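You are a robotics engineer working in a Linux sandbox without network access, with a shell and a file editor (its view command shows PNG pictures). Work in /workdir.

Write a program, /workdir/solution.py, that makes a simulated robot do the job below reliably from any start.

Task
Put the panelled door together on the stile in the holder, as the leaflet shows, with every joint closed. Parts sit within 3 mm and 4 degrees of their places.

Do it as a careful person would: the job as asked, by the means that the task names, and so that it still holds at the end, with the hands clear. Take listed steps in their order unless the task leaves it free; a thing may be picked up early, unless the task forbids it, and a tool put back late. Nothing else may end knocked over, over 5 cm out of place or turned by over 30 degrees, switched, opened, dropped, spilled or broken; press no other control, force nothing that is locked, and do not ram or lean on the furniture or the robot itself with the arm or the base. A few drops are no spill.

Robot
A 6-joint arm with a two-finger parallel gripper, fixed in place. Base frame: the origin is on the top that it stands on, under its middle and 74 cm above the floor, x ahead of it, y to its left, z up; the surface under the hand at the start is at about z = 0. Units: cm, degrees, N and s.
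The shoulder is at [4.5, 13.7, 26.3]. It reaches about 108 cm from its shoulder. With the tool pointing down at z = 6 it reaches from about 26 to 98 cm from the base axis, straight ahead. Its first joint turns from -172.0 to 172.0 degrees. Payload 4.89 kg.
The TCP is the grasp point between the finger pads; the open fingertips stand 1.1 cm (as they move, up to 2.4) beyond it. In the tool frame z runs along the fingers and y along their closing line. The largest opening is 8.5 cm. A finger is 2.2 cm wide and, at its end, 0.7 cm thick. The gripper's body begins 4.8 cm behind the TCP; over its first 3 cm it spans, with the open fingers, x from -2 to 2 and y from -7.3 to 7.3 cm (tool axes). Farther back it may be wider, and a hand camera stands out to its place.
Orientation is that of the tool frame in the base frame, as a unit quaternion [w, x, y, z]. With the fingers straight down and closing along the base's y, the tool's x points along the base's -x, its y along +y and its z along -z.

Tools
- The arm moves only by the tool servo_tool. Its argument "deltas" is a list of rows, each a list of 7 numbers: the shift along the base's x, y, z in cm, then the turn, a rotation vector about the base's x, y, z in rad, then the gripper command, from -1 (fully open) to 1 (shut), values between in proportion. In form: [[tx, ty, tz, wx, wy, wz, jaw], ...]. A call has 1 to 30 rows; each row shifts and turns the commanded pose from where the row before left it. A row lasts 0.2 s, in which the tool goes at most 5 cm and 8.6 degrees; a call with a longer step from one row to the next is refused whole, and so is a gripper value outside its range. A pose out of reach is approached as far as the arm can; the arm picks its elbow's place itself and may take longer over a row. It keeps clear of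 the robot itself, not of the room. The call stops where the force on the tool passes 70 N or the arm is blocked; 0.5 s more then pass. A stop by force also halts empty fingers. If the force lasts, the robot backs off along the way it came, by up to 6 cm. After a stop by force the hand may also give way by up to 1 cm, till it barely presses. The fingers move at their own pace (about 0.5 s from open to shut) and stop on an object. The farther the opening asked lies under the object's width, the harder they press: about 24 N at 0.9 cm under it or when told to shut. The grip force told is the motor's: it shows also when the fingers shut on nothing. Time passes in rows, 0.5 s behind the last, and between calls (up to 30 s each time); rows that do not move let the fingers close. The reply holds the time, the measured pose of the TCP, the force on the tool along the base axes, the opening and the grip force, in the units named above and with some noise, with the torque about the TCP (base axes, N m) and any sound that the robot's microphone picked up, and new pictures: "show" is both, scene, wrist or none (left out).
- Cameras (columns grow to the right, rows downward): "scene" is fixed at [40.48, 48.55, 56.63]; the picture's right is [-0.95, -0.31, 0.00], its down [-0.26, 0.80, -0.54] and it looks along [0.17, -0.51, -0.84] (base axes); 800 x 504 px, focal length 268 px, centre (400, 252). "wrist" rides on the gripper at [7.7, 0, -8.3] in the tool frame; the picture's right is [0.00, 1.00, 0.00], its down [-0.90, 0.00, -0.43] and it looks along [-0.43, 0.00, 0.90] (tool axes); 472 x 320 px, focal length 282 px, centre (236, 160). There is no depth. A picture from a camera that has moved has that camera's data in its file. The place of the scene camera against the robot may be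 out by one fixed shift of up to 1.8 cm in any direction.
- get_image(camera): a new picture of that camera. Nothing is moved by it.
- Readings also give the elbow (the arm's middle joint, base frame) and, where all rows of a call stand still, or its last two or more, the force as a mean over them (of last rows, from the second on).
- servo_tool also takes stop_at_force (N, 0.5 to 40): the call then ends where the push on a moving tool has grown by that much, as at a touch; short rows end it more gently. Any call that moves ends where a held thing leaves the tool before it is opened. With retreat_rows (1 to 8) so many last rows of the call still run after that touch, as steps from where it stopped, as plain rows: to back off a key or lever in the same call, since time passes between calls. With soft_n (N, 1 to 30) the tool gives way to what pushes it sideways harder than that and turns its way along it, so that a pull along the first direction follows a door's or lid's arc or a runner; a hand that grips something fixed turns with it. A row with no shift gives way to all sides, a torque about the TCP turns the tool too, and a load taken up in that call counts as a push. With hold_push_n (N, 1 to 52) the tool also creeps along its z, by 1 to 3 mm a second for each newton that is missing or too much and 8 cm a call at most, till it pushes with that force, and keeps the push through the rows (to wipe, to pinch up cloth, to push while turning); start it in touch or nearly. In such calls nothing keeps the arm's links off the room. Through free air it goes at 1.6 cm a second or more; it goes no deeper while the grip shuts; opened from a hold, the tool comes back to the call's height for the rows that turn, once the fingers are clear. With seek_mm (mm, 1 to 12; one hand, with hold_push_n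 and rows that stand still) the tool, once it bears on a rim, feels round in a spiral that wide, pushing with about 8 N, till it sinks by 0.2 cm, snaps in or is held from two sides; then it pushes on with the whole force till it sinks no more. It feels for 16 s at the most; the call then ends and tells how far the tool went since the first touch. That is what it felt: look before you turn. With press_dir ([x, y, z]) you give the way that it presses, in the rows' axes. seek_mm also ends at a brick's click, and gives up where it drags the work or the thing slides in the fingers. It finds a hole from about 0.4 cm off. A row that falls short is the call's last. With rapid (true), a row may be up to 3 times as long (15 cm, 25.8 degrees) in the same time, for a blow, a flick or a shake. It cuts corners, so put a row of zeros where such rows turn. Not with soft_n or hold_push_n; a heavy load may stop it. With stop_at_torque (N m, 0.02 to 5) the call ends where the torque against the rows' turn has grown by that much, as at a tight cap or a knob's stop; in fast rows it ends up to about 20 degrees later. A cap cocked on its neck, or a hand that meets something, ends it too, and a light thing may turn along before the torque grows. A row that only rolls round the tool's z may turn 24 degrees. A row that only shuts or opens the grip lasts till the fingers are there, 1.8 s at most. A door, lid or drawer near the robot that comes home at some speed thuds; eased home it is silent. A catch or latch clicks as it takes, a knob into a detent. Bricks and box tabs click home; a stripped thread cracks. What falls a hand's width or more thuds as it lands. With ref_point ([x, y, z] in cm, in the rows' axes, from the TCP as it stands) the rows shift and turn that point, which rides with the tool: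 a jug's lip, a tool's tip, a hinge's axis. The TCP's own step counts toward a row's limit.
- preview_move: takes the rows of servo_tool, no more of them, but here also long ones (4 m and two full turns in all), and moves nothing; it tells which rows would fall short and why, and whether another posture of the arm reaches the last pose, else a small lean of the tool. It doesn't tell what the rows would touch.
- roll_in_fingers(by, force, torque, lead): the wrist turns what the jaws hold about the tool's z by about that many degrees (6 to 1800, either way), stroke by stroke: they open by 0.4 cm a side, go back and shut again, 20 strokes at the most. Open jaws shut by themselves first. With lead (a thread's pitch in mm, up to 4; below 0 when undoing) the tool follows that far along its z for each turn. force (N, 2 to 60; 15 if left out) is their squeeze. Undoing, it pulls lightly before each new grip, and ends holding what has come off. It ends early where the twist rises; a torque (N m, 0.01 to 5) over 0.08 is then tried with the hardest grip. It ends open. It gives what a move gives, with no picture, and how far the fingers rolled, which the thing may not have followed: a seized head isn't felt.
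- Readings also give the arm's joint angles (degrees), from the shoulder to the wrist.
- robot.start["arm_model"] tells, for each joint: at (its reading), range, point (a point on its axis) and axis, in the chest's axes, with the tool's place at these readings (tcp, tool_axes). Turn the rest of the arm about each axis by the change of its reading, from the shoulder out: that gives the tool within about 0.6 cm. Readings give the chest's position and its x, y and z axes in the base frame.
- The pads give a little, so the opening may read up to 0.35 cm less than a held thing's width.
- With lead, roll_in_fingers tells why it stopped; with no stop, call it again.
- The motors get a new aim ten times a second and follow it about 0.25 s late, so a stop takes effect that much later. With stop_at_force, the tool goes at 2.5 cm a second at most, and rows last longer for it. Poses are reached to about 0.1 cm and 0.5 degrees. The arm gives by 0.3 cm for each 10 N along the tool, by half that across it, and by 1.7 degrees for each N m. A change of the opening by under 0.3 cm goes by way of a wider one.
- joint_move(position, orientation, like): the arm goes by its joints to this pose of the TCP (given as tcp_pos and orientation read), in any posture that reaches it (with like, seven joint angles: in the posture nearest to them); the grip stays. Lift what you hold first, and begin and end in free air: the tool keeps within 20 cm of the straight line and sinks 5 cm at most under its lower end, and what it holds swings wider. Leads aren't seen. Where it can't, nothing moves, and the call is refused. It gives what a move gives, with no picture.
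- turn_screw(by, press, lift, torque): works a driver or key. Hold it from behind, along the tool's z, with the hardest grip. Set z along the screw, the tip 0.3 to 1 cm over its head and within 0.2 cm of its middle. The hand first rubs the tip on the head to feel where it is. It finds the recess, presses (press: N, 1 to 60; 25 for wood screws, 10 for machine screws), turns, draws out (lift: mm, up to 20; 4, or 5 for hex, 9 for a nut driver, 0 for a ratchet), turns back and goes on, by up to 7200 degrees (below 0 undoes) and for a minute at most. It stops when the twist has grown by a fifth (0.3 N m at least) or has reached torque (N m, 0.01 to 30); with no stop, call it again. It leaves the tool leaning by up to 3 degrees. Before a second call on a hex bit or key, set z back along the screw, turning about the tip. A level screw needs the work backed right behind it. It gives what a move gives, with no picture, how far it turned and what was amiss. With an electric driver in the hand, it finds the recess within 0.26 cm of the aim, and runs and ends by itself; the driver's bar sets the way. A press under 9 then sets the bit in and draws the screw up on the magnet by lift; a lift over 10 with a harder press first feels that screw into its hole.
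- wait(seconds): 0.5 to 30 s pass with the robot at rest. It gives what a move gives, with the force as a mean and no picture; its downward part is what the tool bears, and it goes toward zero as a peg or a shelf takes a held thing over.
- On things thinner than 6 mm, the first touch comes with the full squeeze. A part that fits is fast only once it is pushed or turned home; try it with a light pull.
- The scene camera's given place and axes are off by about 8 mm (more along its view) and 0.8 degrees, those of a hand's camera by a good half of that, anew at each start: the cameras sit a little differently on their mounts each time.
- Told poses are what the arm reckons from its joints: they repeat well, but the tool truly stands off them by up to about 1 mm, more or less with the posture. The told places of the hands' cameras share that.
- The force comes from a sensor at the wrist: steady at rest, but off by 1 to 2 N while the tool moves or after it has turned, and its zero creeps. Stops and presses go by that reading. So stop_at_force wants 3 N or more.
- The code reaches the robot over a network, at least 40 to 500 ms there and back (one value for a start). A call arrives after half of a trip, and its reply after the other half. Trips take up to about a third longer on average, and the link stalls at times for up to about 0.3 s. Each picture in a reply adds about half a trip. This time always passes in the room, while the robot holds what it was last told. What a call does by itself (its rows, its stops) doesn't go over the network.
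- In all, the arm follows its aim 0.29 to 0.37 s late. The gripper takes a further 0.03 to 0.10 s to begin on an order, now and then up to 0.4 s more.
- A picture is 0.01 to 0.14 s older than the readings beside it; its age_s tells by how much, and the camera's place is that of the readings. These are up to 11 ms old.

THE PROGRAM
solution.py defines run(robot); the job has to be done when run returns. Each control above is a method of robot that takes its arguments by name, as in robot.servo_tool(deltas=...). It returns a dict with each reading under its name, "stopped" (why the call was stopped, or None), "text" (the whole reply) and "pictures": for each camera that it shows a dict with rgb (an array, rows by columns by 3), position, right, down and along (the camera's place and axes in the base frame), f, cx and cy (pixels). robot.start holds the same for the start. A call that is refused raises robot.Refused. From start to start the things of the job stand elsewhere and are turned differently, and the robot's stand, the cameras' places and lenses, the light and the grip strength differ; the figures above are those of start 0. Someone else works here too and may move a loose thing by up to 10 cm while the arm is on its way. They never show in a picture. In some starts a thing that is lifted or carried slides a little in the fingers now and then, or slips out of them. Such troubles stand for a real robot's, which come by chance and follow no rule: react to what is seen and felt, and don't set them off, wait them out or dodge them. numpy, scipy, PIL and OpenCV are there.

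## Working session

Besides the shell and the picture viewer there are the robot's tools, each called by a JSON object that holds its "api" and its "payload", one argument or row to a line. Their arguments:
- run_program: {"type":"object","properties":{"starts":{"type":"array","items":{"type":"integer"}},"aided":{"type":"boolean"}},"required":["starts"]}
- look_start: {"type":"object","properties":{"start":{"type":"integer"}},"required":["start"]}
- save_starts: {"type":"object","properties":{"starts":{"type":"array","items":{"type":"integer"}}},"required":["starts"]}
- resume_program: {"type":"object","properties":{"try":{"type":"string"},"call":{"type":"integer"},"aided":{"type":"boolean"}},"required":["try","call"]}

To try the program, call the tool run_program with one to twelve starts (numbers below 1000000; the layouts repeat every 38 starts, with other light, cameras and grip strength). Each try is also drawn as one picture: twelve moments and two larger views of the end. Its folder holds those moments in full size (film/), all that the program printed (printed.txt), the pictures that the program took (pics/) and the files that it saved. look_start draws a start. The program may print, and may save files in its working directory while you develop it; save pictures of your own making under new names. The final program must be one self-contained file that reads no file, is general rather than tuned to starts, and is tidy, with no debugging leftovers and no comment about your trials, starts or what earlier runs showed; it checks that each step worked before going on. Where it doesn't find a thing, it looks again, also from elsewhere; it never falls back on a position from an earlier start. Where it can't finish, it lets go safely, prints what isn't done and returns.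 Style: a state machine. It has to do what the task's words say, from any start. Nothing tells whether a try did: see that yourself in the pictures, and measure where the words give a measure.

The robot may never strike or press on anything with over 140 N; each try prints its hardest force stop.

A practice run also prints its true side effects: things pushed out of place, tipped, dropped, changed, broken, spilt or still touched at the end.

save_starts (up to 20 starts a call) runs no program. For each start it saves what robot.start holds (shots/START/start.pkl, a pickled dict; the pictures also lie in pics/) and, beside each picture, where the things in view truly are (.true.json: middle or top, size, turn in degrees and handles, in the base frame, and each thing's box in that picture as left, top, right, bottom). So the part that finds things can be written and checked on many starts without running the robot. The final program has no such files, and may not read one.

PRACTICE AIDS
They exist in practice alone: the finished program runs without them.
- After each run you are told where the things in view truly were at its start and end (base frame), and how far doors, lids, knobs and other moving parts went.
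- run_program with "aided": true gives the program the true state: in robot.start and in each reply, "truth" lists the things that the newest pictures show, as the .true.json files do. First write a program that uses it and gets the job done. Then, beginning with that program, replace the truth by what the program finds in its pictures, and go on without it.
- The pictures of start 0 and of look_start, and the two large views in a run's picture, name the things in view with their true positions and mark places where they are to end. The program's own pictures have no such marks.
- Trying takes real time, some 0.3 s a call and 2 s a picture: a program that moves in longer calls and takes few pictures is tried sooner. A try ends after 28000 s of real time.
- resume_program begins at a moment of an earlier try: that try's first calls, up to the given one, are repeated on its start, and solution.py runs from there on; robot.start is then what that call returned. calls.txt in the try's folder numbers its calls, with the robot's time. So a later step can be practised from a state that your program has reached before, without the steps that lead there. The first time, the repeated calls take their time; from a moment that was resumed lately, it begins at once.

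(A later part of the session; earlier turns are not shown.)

{"api": "run_program", "payload": {
  "starts": [155,156,157,158,159,160,161,162,163,164,165,166]
}}

```text
start 155: the program ran to its end; ended at 1613 s after 745 calls; force stops 0; side effects: none; picture: runs/072_start155/film.png
truly, at the start (base frame, cm): door stile middle [44.0, -17.0, 1.0], turned -173.0 degrees; end rail middle [74.1, -28.4, 1.0], turned 179.0 degrees; end rail middle [92.0, -24.6, 1.0], turned -149.0 degrees; twin-grooved rail middle [80.6, -24.7, 1.0], turned 178.0 degrees; long walnut panel middle [14.0, -34.5, 8.6], turned 180.0 degrees; short walnut panel middle [14.0, -25.5, 8.6], turned 180.0 degrees; door stile middle [51.8, -25.1, 2.0], turned -1.0 degrees
truly, at the end (base frame, cm): door stile middle [47.1, -30.0, 19.2], turned -180.0 degrees; end rail middle [31.6, -30.0, 11.2], turned 0.0 degrees; end rail middle [62.6, -30.0, 11.2], turned -180.0 degrees; twin-grooved rail middle [43.6, -30.0, 11.2], turned -180.0 degrees; long walnut panel middle [53.2, -30.0, 11.2], turned 180.0 degrees; short walnut panel middle [37.7, -30.0, 11.2], turned 180.0 degrees; door stile middle [47.1, -30.0, 3.2], turned -180.0 degrees; leaflet middle [71.4, -51.3, 13.3], turned -180.0 degrees
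choose: the rail is no longer where it was seen
choose: the rail is no longer where it was seen
choose: the rail is no longer where it was seen
The door is together, and every joint was felt closed.

start 156: the program ran to its end; ended at 2143 s after 1044 calls; force stops 0; side effects: none; picture: runs/072_start156/film.png
truly, at the start (base frame, cm): door stile middle [35.7, 19.4, 1.0], turned -153.0 degrees; end rail middle [67.2, 26.8, 1.0], turned -156.0 degrees; end rail middle [76.4, 45.6, 1.0], turned -140.0 degrees; twin-grooved rail middle [71.0, 40.9, 1.0], turned -131.0 degrees; long walnut panel middle [27.2, -14.5, 8.6], turned -135.0 degrees; short walnut panel middle [20.9, -8.1, 8.6], turned -135.0 degrees; door stile middle [47.4, 12.0, 3.2], turned -135.0 degrees; leaflet middle [82.5, 9.8, 13.3], turned -135.0 degrees
truly, at the end (base frame, cm): door stile middle [47.5, 12.0, 19.2], turned -135.0 degrees; end rail middle [58.4, 23.0, 11.2], turned -135.0 degrees; end rail middle [36.5, 1.1, 11.2], turned 45.0 degrees; twin-grooved rail middle [45.0, 9.6, 11.2], turned 45.0 degrees; long walnut panel middle [51.7, 16.3, 11.2], turned -135.0 degrees; short walnut panel middle [40.8, 5.3, 11.2], turned 45.0 degrees; door stile middle [47.4, 12.0, 3.2], turned -135.0 degrees; leaflet middle [83.7, 8.1, 13.3], turned -130.0 degrees
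join: the rail slipped out of the fingers
join: the long panel slipped out of the fingers
The door is together, and every joint was felt closed.

start 157: the program ran to its end; ended at 1336 s after 649 calls; force stops 0; side effects: none; picture: runs/072_start157/film.png
truly, at the start (base frame, cm): door stile middle [37.4, 23.7, 1.0], turned -134.0 degrees; end rail middle [66.0, 29.3, 1.0], turned -147.0 degrees; end rail middle [80.5, 38.8, 1.0], turned -136.0 degrees; twin-grooved rail middle [66.3, 44.4, 1.0], turned -135.0 degrees; long walnut panel middle [27.2, -14.5, 8.6], turned -135.0 degrees; short walnut panel middle [20.9, -8.1, 8.6], turned -135.0 degrees; door stile middle [47.4, 12.0, 3.2], turned -135.0 degrees
truly, at the end (base frame, cm): door stile middle [47.5, 12.0, 19.2], turned -135.0 degrees; end rail middle [36.5, 1.1, 11.2], turned 45.0 degrees; end rail middle [58.4, 23.0, 11.2], turned -135.0 degrees; twin-grooved rail middle [45.0, 9.6, 11.2], turned 45.0 degrees; long walnut panel middle [51.7, 16.3, 11.2], turned -135.0 degrees; short walnut panel middle [40.8, 5.4, 11.2], turned 45.0 degrees; door stile middle [47.4, 12.0, 3.2], turned -135.0 degrees; leaflet middle [77.9, 5.7, 13.3], turned -139.0 degrees
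take: the rail is no longer where it was seen
The door is together, and every joint was felt closed.

start 158: the program ran to its end; ended at 2308 s after 1086 calls; force stops 0; side effects: none; picture: runs/072_start158/film.png
truly, at the start (base frame, cm): door stile middle [20.9, 37.3, 1.0], turned -87.0 degrees; end rail middle [25.0, 61.2, 1.0], turned -72.0 degrees; end rail middle [28.0, 82.6, 1.0], turned -71.0 degrees; twin-grooved rail middle [30.9, 71.4, 1.0], turned -88.0 degrees; long walnut panel middle [34.5, 4.0, 8.6], turned -90.0 degrees; short walnut panel middle [25.5, 4.0, 8.6], turned -90.0 degrees; door stile middle [30.0, 37.0, 3.2], turned -90.0 degrees
truly, at the end (base frame, cm): door stile middle [30.1, 37.1, 19.2], turned -90.0 degrees; end rail middle [30.1, 21.6, 11.2], turned 90.0 degrees; end rail middle [30.0, 52.6, 11.2], turned -90.0 degrees; twin-grooved rail middle [30.1, 33.6, 11.2], turned 90.0 degrees; long walnut panel middle [30.1, 43.1, 11.2], turned -90.0 degrees; short walnut panel middle [30.0, 27.7, 11.2], turned 90.0 degrees; door stile middle [30.1, 37.1, 3.2], turned -90.0 degrees; leaflet middle [52.5, 58.7, 13.3], turned -90.0 degrees
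join: the stile rides on the rails, beside their tenons
feel_for_part: the closing stile was not found
feel_for_part: the closing stile was not found
join: the stile rides on the rails, beside their tenons
feel_for_part: the closing stile was not found
The door is together, and every joint was felt closed.

start 159: the program ran to its end; ended at 1371 s after 703 calls; force stops 0; side effects: none; picture: runs/072_start159/film.png
truly, at the start (base frame, cm): door stile middle [17.2, 37.2, 1.0], turned -105.0 degrees; end rail middle [27.1, 66.1, 1.0], turned -90.0 degrees; end rail middle [23.9, 85.2, 1.0], turned -83.0 degrees; twin-grooved rail middle [29.9, 72.8, 1.0], turned -94.0 degrees; long walnut panel middle [34.5, 9.0, 8.6], turned -90.0 degrees; short walnut panel middle [25.5, 9.0, 8.6], turned -90.0 degrees; door stile middle [39.1, 43.1, 2.0], turned 99.0 degrees
truly, at the end (base frame, cm): door stile middle [30.1, 42.1, 19.2], turned -90.0 degrees; end rail middle [30.1, 26.5, 11.2], turned 90.0 degrees; end rail middle [30.1, 57.6, 11.2], turned -90.0 degrees; twin-grooved rail middle [30.1, 38.6, 11.2], turned -90.0 degrees; long walnut panel middle [30.0, 48.2, 11.2], turned -90.0 degrees; short walnut panel middle [30.1, 32.7, 11.2], turned -90.0 degrees; door stile middle [30.1, 42.1, 3.2], turned -90.0 degrees; leaflet middle [55.4, 71.1, 13.3], turned -91.0 degrees
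join: the arm does not reach its pose
The door is together, and every joint was felt closed.

start 160: the program ran to its end; ended at 1414 s after 730 calls; force stops 0; side effects: none; picture: runs/072_start160/film.png
truly, at the start (base frame, cm): door stile middle [34.9, 15.9, 1.0], turned -121.0 degrees; end rail middle [53.8, 37.7, 1.0], turned -137.0 degrees; end rail middle [70.5, 50.8, 1.0], turned -165.0 degrees; twin-grooved rail middle [64.4, 36.7, 1.0], turned -139.0 degrees; long walnut panel middle [27.2, -14.5, 8.6], turned -135.0 degrees; short walnut panel middle [20.9, -8.1, 8.6], turned -135.0 degrees; door stile middle [52.3, 3.7, 2.0], turned -144.0 degrees
truly, at the end (base frame, cm): door stile middle [47.5, 12.0, 19.2], turned -135.0 degrees; end rail middle [36.5, 1.1, 11.2], turned 45.0 degrees; end rail middle [58.4, 23.0, 11.2], turned -135.0 degrees; twin-grooved rail middle [45.0, 9.6, 11.2], turned 45.0 degrees; long walnut panel middle [51.7, 16.3, 11.2], turned -135.0 degrees; short walnut panel middle [40.8, 5.4, 11.2], turned 45.0 degrees; door stile middle [47.4, 12.0, 3.2], turned -135.0 degrees; leaflet middle [88.1, 15.9, 13.3], turned -131.0 degrees
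take: the stile slipped out of the fingers
The door is together, and every joint was felt closed.

start 161: the program ran to its end; ended at 1502 s after 733 calls; force stops 0; side effects: none; picture: runs/072_start161/film.png
truly, at the start (base frame, cm): door stile middle [39.5, 15.1, 1.0], turned -116.0 degrees; end rail middle [70.1, 31.5, 1.0], turned -114.0 degrees; end rail middle [77.0, 50.6, 1.0], turned -113.0 degrees; twin-grooved rail middle [78.8, 35.4, 1.0], turned -137.0 degrees; long walnut panel middle [34.3, -14.5, 8.6], turned -135.0 degrees; short walnut panel middle [27.9, -8.1, 8.6], turned -135.0 degrees; door stile middle [49.7, -7.7, 2.0], turned -126.0 degrees
truly, at the end (base frame, cm): door stile middle [54.5, 12.0, 19.2], turned -135.0 degrees; end rail middle [65.5, 23.0, 11.2], turned -135.0 degrees; end rail middle [43.6, 1.1, 11.2], turned 45.0 degrees; twin-grooved rail middle [52.1, 9.6, 11.2], turned 45.0 degrees; long walnut panel middle [58.8, 16.3, 11.2], turned -135.0 degrees; short walnut panel middle [47.9, 5.4, 11.2], turned -135.0 degrees; door stile middle [54.5, 12.0, 3.2], turned -135.0 degrees; leaflet middle [90.7, 15.3, 13.3], turned -126.0 degrees
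take: the fingers do not get round the rail
join: the rail slipped out of the fingers
The door is together, and every joint was felt closed.

start 162: the program ran to its end; ended at 1264 s after 678 calls; force stops 0; side effects: none; picture: runs/072_start162/film.png
truly, at the start (base frame, cm): door stile middle [43.3, -21.9, 1.0], turned -178.0 degrees; end rail middle [72.1, -27.0, 1.0], turned -177.0 degrees; end rail middle [89.3, -22.3, 1.0], turned -177.0 degrees; twin-grooved rail middle [78.9, -28.2, 1.0], turned -177.0 degrees; long walnut panel middle [14.0, -34.5, 8.6], turned -180.0 degrees; short walnut panel middle [14.0, -25.5, 8.6], turned -180.0 degrees; door stile middle [47.0, -30.0, 3.2], turned -180.0 degrees
truly, at the end (base frame, cm): door stile middle [47.1, -30.1, 19.2], turned -180.0 degrees; end rail middle [31.6, -30.1, 11.2], turned 0.0 degrees; end rail middle [62.6, -30.1, 11.2], turned -180.0 degrees; twin-grooved rail middle [43.6, -30.1, 11.2], turned 0.0 degrees; long walnut panel middle [53.2, -30.1, 11.2], turned 180.0 degrees; short walnut panel middle [37.7, -30.1, 11.2], turned 180.0 degrees; door stile middle [47.1, -30.0, 3.2], turned 180.0 degrees; leaflet middle [83.7, -48.8, 13.3], turned -179.0 degrees
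take: the rail slipped out of the fingers
join: the rail slipped out of the fingers
The door is together, and every joint was felt closed.

start 163: the program ran to its end; ended at 1631 s after 760 calls; force stops 0; side effects: none; picture: runs/072_start163/film.png
truly, at the start (base frame, cm): door stile middle [10.6, 47.1, 1.0], turned -76.0 degrees; end rail middle [20.2, 73.3, 1.0], turned -81.0 degrees; end rail middle [25.9, 90.7, 1.0], turned -86.0 degrees; twin-grooved rail middle [20.4, 82.1, 1.0], turned -78.0 degrees; long walnut panel middle [29.5, 14.0, 8.6], turned -90.0 degrees; short walnut panel middle [20.5, 14.0, 8.6], turned -90.0 degrees; door stile middle [39.4, 50.0, 2.0], turned 87.0 degrees
truly, at the end (base frame, cm): door stile middle [25.1, 47.1, 19.2], turned -90.0 degrees; end rail middle [25.1, 31.6, 11.2], turned 90.0 degrees; end rail middle [25.1, 62.6, 11.2], turned -90.0 degrees; twin-grooved rail middle [25.1, 43.6, 11.2], turned -90.0 degrees; long walnut panel middle [25.1, 53.1, 11.2], turned -90.0 degrees; short walnut panel middle [25.1, 37.6, 11.2], turned -90.0 degrees; door stile middle [25.1, 47.1, 3.2], turned -90.0 degrees; leaflet middle [52.4, 77.0, 13.3], turned -90.0 degrees
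join: the long panel slipped out of the fingers
The door is together, and every joint was felt closed.

start 164: the program ran to its end; ended at 1348 s after 697 calls; force stops 0; side effects: none; picture: runs/072_start164/film.png
truly, at the start (base frame, cm): door stile middle [43.7, 20.1, 1.0], turned -134.0 degrees; end rail middle [65.5, 29.8, 1.0], turned -129.0 degrees; end rail middle [71.5, 47.5, 1.0], turned -130.0 degrees; twin-grooved rail middle [70.5, 38.4, 1.0], turned -132.0 degrees; long walnut panel middle [27.2, -14.5, 8.6], turned -135.0 degrees; short walnut panel middle [20.9, -8.1, 8.6], turned -135.0 degrees; door stile middle [49.0, 4.7, 2.0], turned -132.0 degrees; leaflet middle [85.7, 17.2, 13.3], turned -139.0 degrees
truly, at the end (base frame, cm): door stile middle [47.4, 12.0, 19.2], turned -135.0 degrees; end rail middle [36.5, 1.1, 11.2], turned 45.0 degrees; end rail middle [58.4, 23.0, 11.2], turned -135.0 degrees; twin-grooved rail middle [45.0, 9.6, 11.2], turned 45.0 degrees; long walnut panel middle [51.7, 16.3, 11.2], turned -135.0 degrees; short walnut panel middle [40.8, 5.4, 11.2], turned 45.0 degrees; door stile middle [47.4, 12.0, 3.2], turned -135.0 degrees; leaflet middle [85.7, 17.2, 13.3], turned -139.0 degrees
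The door is together, and every joint was felt closed.

start 165: the program ran to its end; ended at 1526 s after 746 calls; force stops 0; side effects: none; picture: runs/072_start165/film.png
truly, at the start (base frame, cm): door stile middle [15.1, 39.4, 1.0], turned -103.0 degrees; end rail middle [27.1, 61.4, 1.0], turned -96.0 degrees; end rail middle [21.5, 81.9, 1.0], turned -101.0 degrees; twin-grooved rail middle [28.0, 70.1, 1.0], turned -75.0 degrees; long walnut panel middle [34.5, 4.0, 8.6], turned -90.0 degrees; short walnut panel middle [25.5, 4.0, 8.6], turned -90.0 degrees; door stile middle [30.0, 37.0, 3.2], turned -90.0 degrees
truly, at the end (base frame, cm): door stile middle [30.0, 37.1, 19.2], turned -90.0 degrees; end rail middle [30.0, 21.6, 11.2], turned 90.0 degrees; end rail middle [30.0, 52.6, 11.2], turned -90.0 degrees; twin-grooved rail middle [30.0, 33.6, 11.2], turned 90.0 degrees; long walnut panel middle [30.0, 43.1, 11.2], turned -90.0 degrees; short walnut panel middle [30.0, 27.7, 11.2], turned 90.0 degrees; door stile middle [30.0, 37.1, 3.2], turned -90.0 degrees; leaflet middle [51.1, 72.1, 13.3], turned -91.0 degrees
join: the stile slipped out of the fingers
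rearrange: the stile slipped out of the fingers
The door is together, and every joint was felt closed.

start 166: the program ran to its end; ended at 1369 s after 738 calls; force stops 0; side effects: none; picture: runs/072_start166/film.png
truly, at the start (base frame, cm): door stile middle [38.4, -20.7, 1.0], turned -179.0 degrees; end rail middle [72.6, -26.0, 1.0], turned 174.0 degrees; end rail middle [89.7, -17.9, 1.0], turned -156.0 degrees; twin-grooved rail middle [80.9, -34.5, 1.0], turned -179.0 degrees; long walnut panel middle [14.0, -34.5, 8.6], turned 180.0 degrees; short walnut panel middle [14.0, -25.5, 8.6], turned 180.0 degrees; door stile middle [46.5, -37.3, 2.0], turned -9.0 degrees
truly, at the end (base frame, cm): door stile middle [47.1, -30.1, 19.2], turned -180.0 degrees; end rail middle [31.6, -30.1, 11.2], turned 0.0 degrees; end rail middle [62.6, -30.1, 11.2], turned -180.0 degrees; twin-grooved rail middle [43.6, -30.1, 11.2], turned -180.0 degrees; long walnut panel middle [53.1, -30.1, 11.2], turned 180.0 degrees; short walnut panel middle [37.7, -30.1, 11.2], turned 180.0 degrees; door stile middle [47.1, -30.0, 3.2], turned 180.0 degrees; leaflet middle [80.6, -56.0, 13.3], turned 180.0 degrees
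take: the stile slipped out of the fingers
take: the short panel slipped out of the fingers
The door is together, and every joint was felt closed.
```

View /workdir/runs/072_start156/film.png

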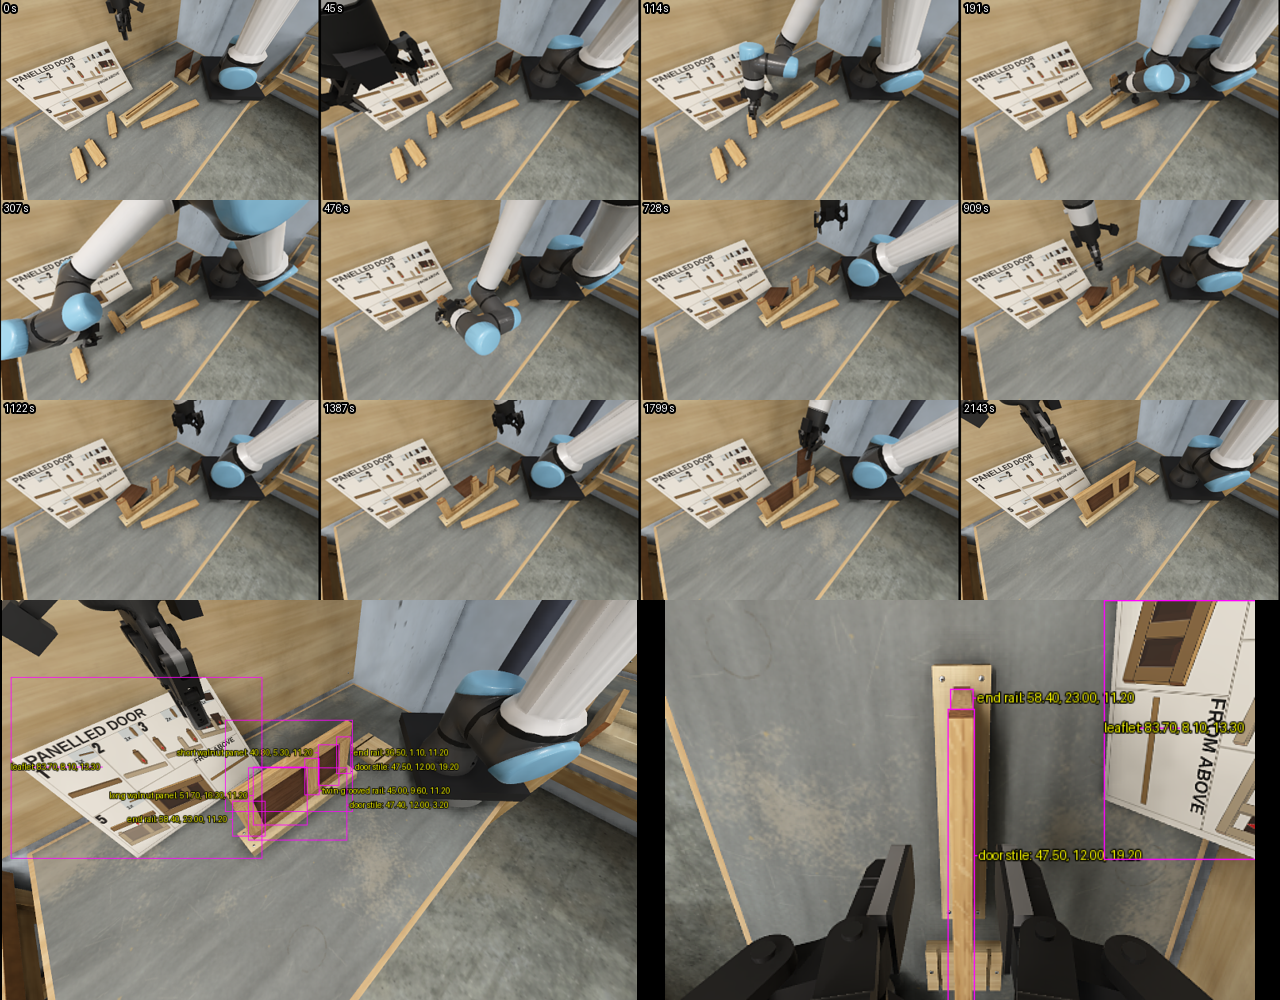

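View /workdir/runs/072_start158/film.png

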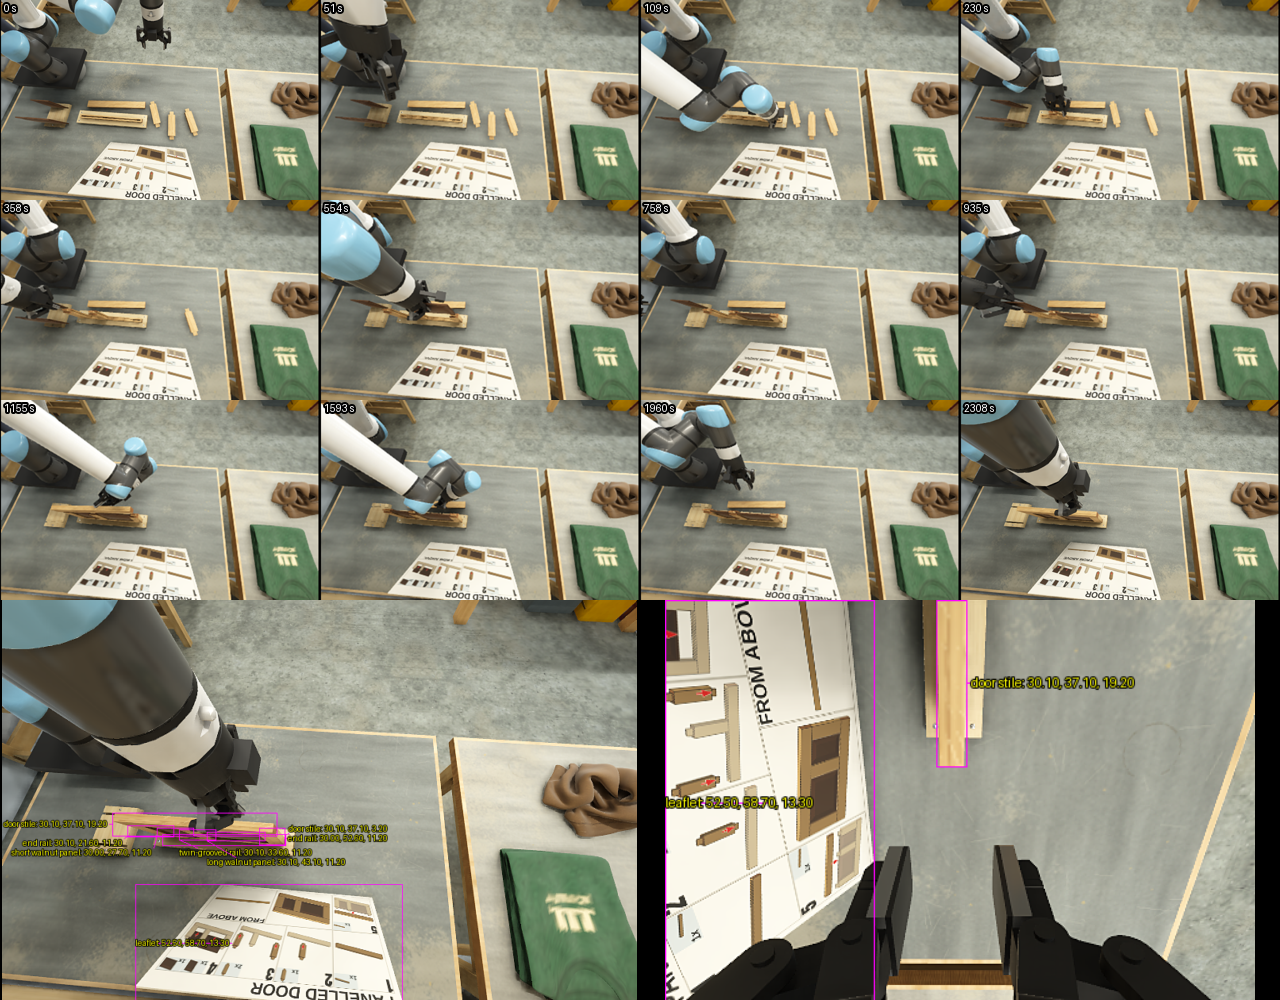

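```bash
cd /workdir; ls runs/072_start156/pics | grep png | tr '\n' ' ' | cut -c1-1800; echo; ls runs/072_start158/pics | grep png | tr '\n' ' ' | cut -c1-1800; echo; cat dev/mont.py; grep -c slipped runs/07[12]_*/printed.txt | grep -v ":0"
```

```text
000_scene.png 000_wrist.png 002_scene.png 004_wrist.png 007_wrist.png 010_wrist.png 012_wrist.png 015_wrist.png 017_wrist.png 020_wrist.png 023_wrist.png 026_wrist.png 029_wrist.png 031_wrist.png 034_wrist.png 036_wrist.png 039_wrist.png 068_wrist.png 070_wrist.png 073_wrist.png 075_wrist.png 077_wrist.png 080_wrist.png 082_wrist.png 084_wrist.png 145_wrist.png 161_wrist.png 164_wrist.png 166_wrist.png 168_wrist.png 180_wrist.png 183_wrist.png 239_wrist.png 286_wrist.png 289_wrist.png 306_wrist.png 308_wrist.png 310_wrist.png 312_wrist.png 314_wrist.png 316_wrist.png 318_wrist.png 321_wrist.png 323_wrist.png 325_wrist.png 327_wrist.png 329_wrist.png 343_wrist.png 345_wrist.png 347_wrist.png 350_wrist.png 352_wrist.png 354_wrist.png 356_wrist.png 358_wrist.png 360_wrist.png 362_wrist.png 364_wrist.png 366_wrist.png 377_wrist.png 379_wrist.png 381_wrist.png 384_wrist.png 386_wrist.png 388_wrist.png 390_wrist.png 392_wrist.png 394_wrist.png 396_wrist.png 398_wrist.png 400_wrist.png 411_wrist.png 413_wrist.png 415_wrist.png 417_wrist.png 419_wrist.png 422_wrist.png 424_wrist.png 426_wrist.png 428_wrist.png 430_wrist.png 432_wrist.png 434_wrist.png 445_wrist.png 447_wrist.png 449_wrist.png 451_wrist.png 453_wrist.png 455_wrist.png 457_wrist.png 459_wrist.png 461_wrist.png 463_wrist.png 466_wrist.png 468_wrist.png 478_wrist.png 480_wrist.png 482_wrist.png 484_wrist.png 487_wrist.png 489_wrist.png 491_wrist.png 493_wrist.png 495_wrist.png 497_wrist.png 499_wrist.png 501_wrist.png 515_wrist.png 517_wrist.png 519_wrist.png 521_wrist.png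 523_wrist.png 525_wrist.png 527_wrist.png 529_wrist.png 531_wrist.png 534_wrist.png 536_wrist.png 538_wrist.png 551_wrist.png 553_wrist.png 556_wrist.png 558_wrist.png 560_wrist.png 562_wrist.png 564_wrist.png 566_wrist.png 568_wrist.png 570_wris

000_scene.png 000_wrist.png 002_scene.png 004_wrist.png 007_wrist.png 010_wrist.png 013_wrist.png 016_wrist.png 019_wrist.png 021_wrist.png 024_wrist.png 027_wrist.png 030_wrist.png 032_wrist.png 035_wrist.png 037_wrist.png 040_wrist.png 068_wrist.png 071_wrist.png 073_wrist.png 076_wrist.png 078_wrist.png 081_wrist.png 083_wrist.png 085_wrist.png 145_wrist.png 194_wrist.png 247_wrist.png 249_wrist.png 401_wrist.png 403_wrist.png 576_wrist.png 579_wrist.png 582_wrist.png 690_wrist.png 692_wrist.png 694_wrist.png 697_wrist.png 699_wrist.png 702_wrist.png 704_wrist.png 707_wrist.png 709_wrist.png 711_wrist.png 713_wrist.png 727_wrist.png 729_wrist.png 731_wrist.png 733_wrist.png 735_wrist.png 737_wrist.png 740_wrist.png 744_wrist.png 746_wrist.png 748_wrist.png 750_wrist.png 763_wrist.png 766_wrist.png 768_wrist.png 770_wrist.png 793_wrist.png 795_wrist.png 799_wrist.png 899_wrist.png 901_wrist.png 903_wrist.png 905_wrist.png 907_wrist.png 909_wrist.png 911_wrist.png 914_wrist.png 916_wrist.png 918_wrist.png 920_wrist.png 934_wrist.png 936_wrist.png 938_wrist.png 940_wrist.png 962_wrist.png 964_wrist.png 969_wrist.png 

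import sys,cv2,numpy as np
def mont(ims,cols,out):
    h=max(i.shape[0] for i in ims); w=max(i.shape[1] for i in ims)
    rows=(len(ims)+cols-1)//cols
    M=np.zeros((rows*h,cols*w,3),np.uint8)
    for k,i in enumerate(ims):
        M[k//cols*h:k//cols*h+i.shape[0],k%cols*w:k%cols*w+i.shape[1]]=i
    cv2.imwrite(out,M)
if __name__=='__main__':
    out=sys.argv[1]; cols=int(sys.argv[2]); sc=float(sys.argv[3])
    ims=[]
    for f in sys.argv[4:]:
        i=cv2.resize(cv2.imread(f),None,fx=sc,fy=sc,interpolation=cv2.INTER_CUBIC if sc>1 else cv2.INTER_AREA)
        cv2.putText(i,f[-32:],(3,12),0,0.4,(0,255,255),1); ims.append(i)
    mont(ims,cols,out)
runs/071_start143/printed.txt:1
runs/071_start145/printed.txt:1
runs/071_start152/printed.txt:1
runs/072_start156/printed.txt:2
runs/072_start160/printed.txt:1
runs/072_start161/printed.txt:1
runs/072_start162/printed.txt:2
runs/072_start163/printed.txt:1
runs/072_start165/printed.txt:2
runs/072_start166/printed.txt:2
```

```bash
cd /workdir && python - <<'E'
import numpy as np
# x,y of: top stile, end rail, end rail, twin rail, long, short, bottom stile; then the door's turn (all heights read 19.2 / 11.2 / 3.2)
E={155:([(47.1,-30),(31.6,-30),(62.6,-30),(43.6,-30),(53.2,-30),(37.7,-30),(47.1,-30)],180),
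156:([(47.5,12),(58.4,23),(36.5,1.1),(45,9.6),(51.7,16.3),(40.8,5.3),(47.4,12)],-135),
157:([(47.5,12),(36.5,1.1),(58.4,23),(45,9.6),(51.7,16.3),(40.8,5.4),(47.4,12)],-135),
158:([(30.1,37.1),(30.1,21.6),(30,52.6),(30.1,33.6),(30.1,43.1),(30,27.7),(30.1,37.1)],-90),
159:([(30.1,42.1),(30.1,26.5),(30.1,57.6),(30.1,38.6),(30,48.2),(30.1,32.7),(30.1,42.1)],-90),
160:([(47.5,12),(36.5,1.1),(58.4,23),(45,9.6),(51.7,16.3),(40.8,5.4),(47.4,12)],-135),
161:([(54.5,12),(65.5,23),(43.6,1.1),(52.1,9.6),(58.8,16.3),(47.9,5.4),(54.5,12)],-135),
162:([(47.1,-30.1),(31.6,-30.1),(62.6,-30.1),(43.6,-30.1),(53.2,-30.1),(37.7,-30.1),(47.1,-30)],180),
163:([(25.1,47.1),(25.1,31.6),(25.1,62.6),(25.1,43.6),(25.1,53.1),(25.1,37.6),(25.1,47.1)],-90),
164:([(47.4,12),(36.5,1.1),(58.4,23),(45,9.6),(51.7,16.3),(40.8,5.4),(47.4,12)],-135),
165:([(30,37.1),(30,21.6),(30,52.6),(30,33.6),(30,43.1),(30,27.7),(30,37.1)],-90),
166:([(47.1,-30.1),(31.6,-30.1),(62.6,-30.1),(43.6,-30.1),(53.1,-30.1),(37.7,-30.1),(47.1,-30)],180)}
for s,(P,a) in E.items():
    P=np.array(P,float); a=np.radians(a); L=(P[:-1]-P[-1])@np.array([[np.cos(a),-np.sin(a)],[np.sin(a),np.cos(a)]])
    L[:,0]-=[0,15.5*np.sign(L[1,0]),15.5*np.sign(L[2,0]),3.5,-6,9.5]
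    print(s,'%.1f mm'%(10*np.linalg.norm(L,axis=1).max()),end=' | ')
E
echo; cmp solution.py runs/072_start166/solution.py && echo "file is the one tested"; grep -nE "debug|truth|open\(|pickle|\.json" solution.py; python dev/unused.py
```

```text
155 1.0 mm | 156 1.2 mm | 157 1.7 mm | 158 1.4 mm | 159 1.4 mm | 160 1.7 mm | 161 1.7 mm | 162 1.4 mm | 163 0.0 mm | 164 1.7 mm | 165 1.0 mm | 166 1.4 mm | 
file is the one tested
unused defs []
unused globals []
unused attrs set()
long lines []
```

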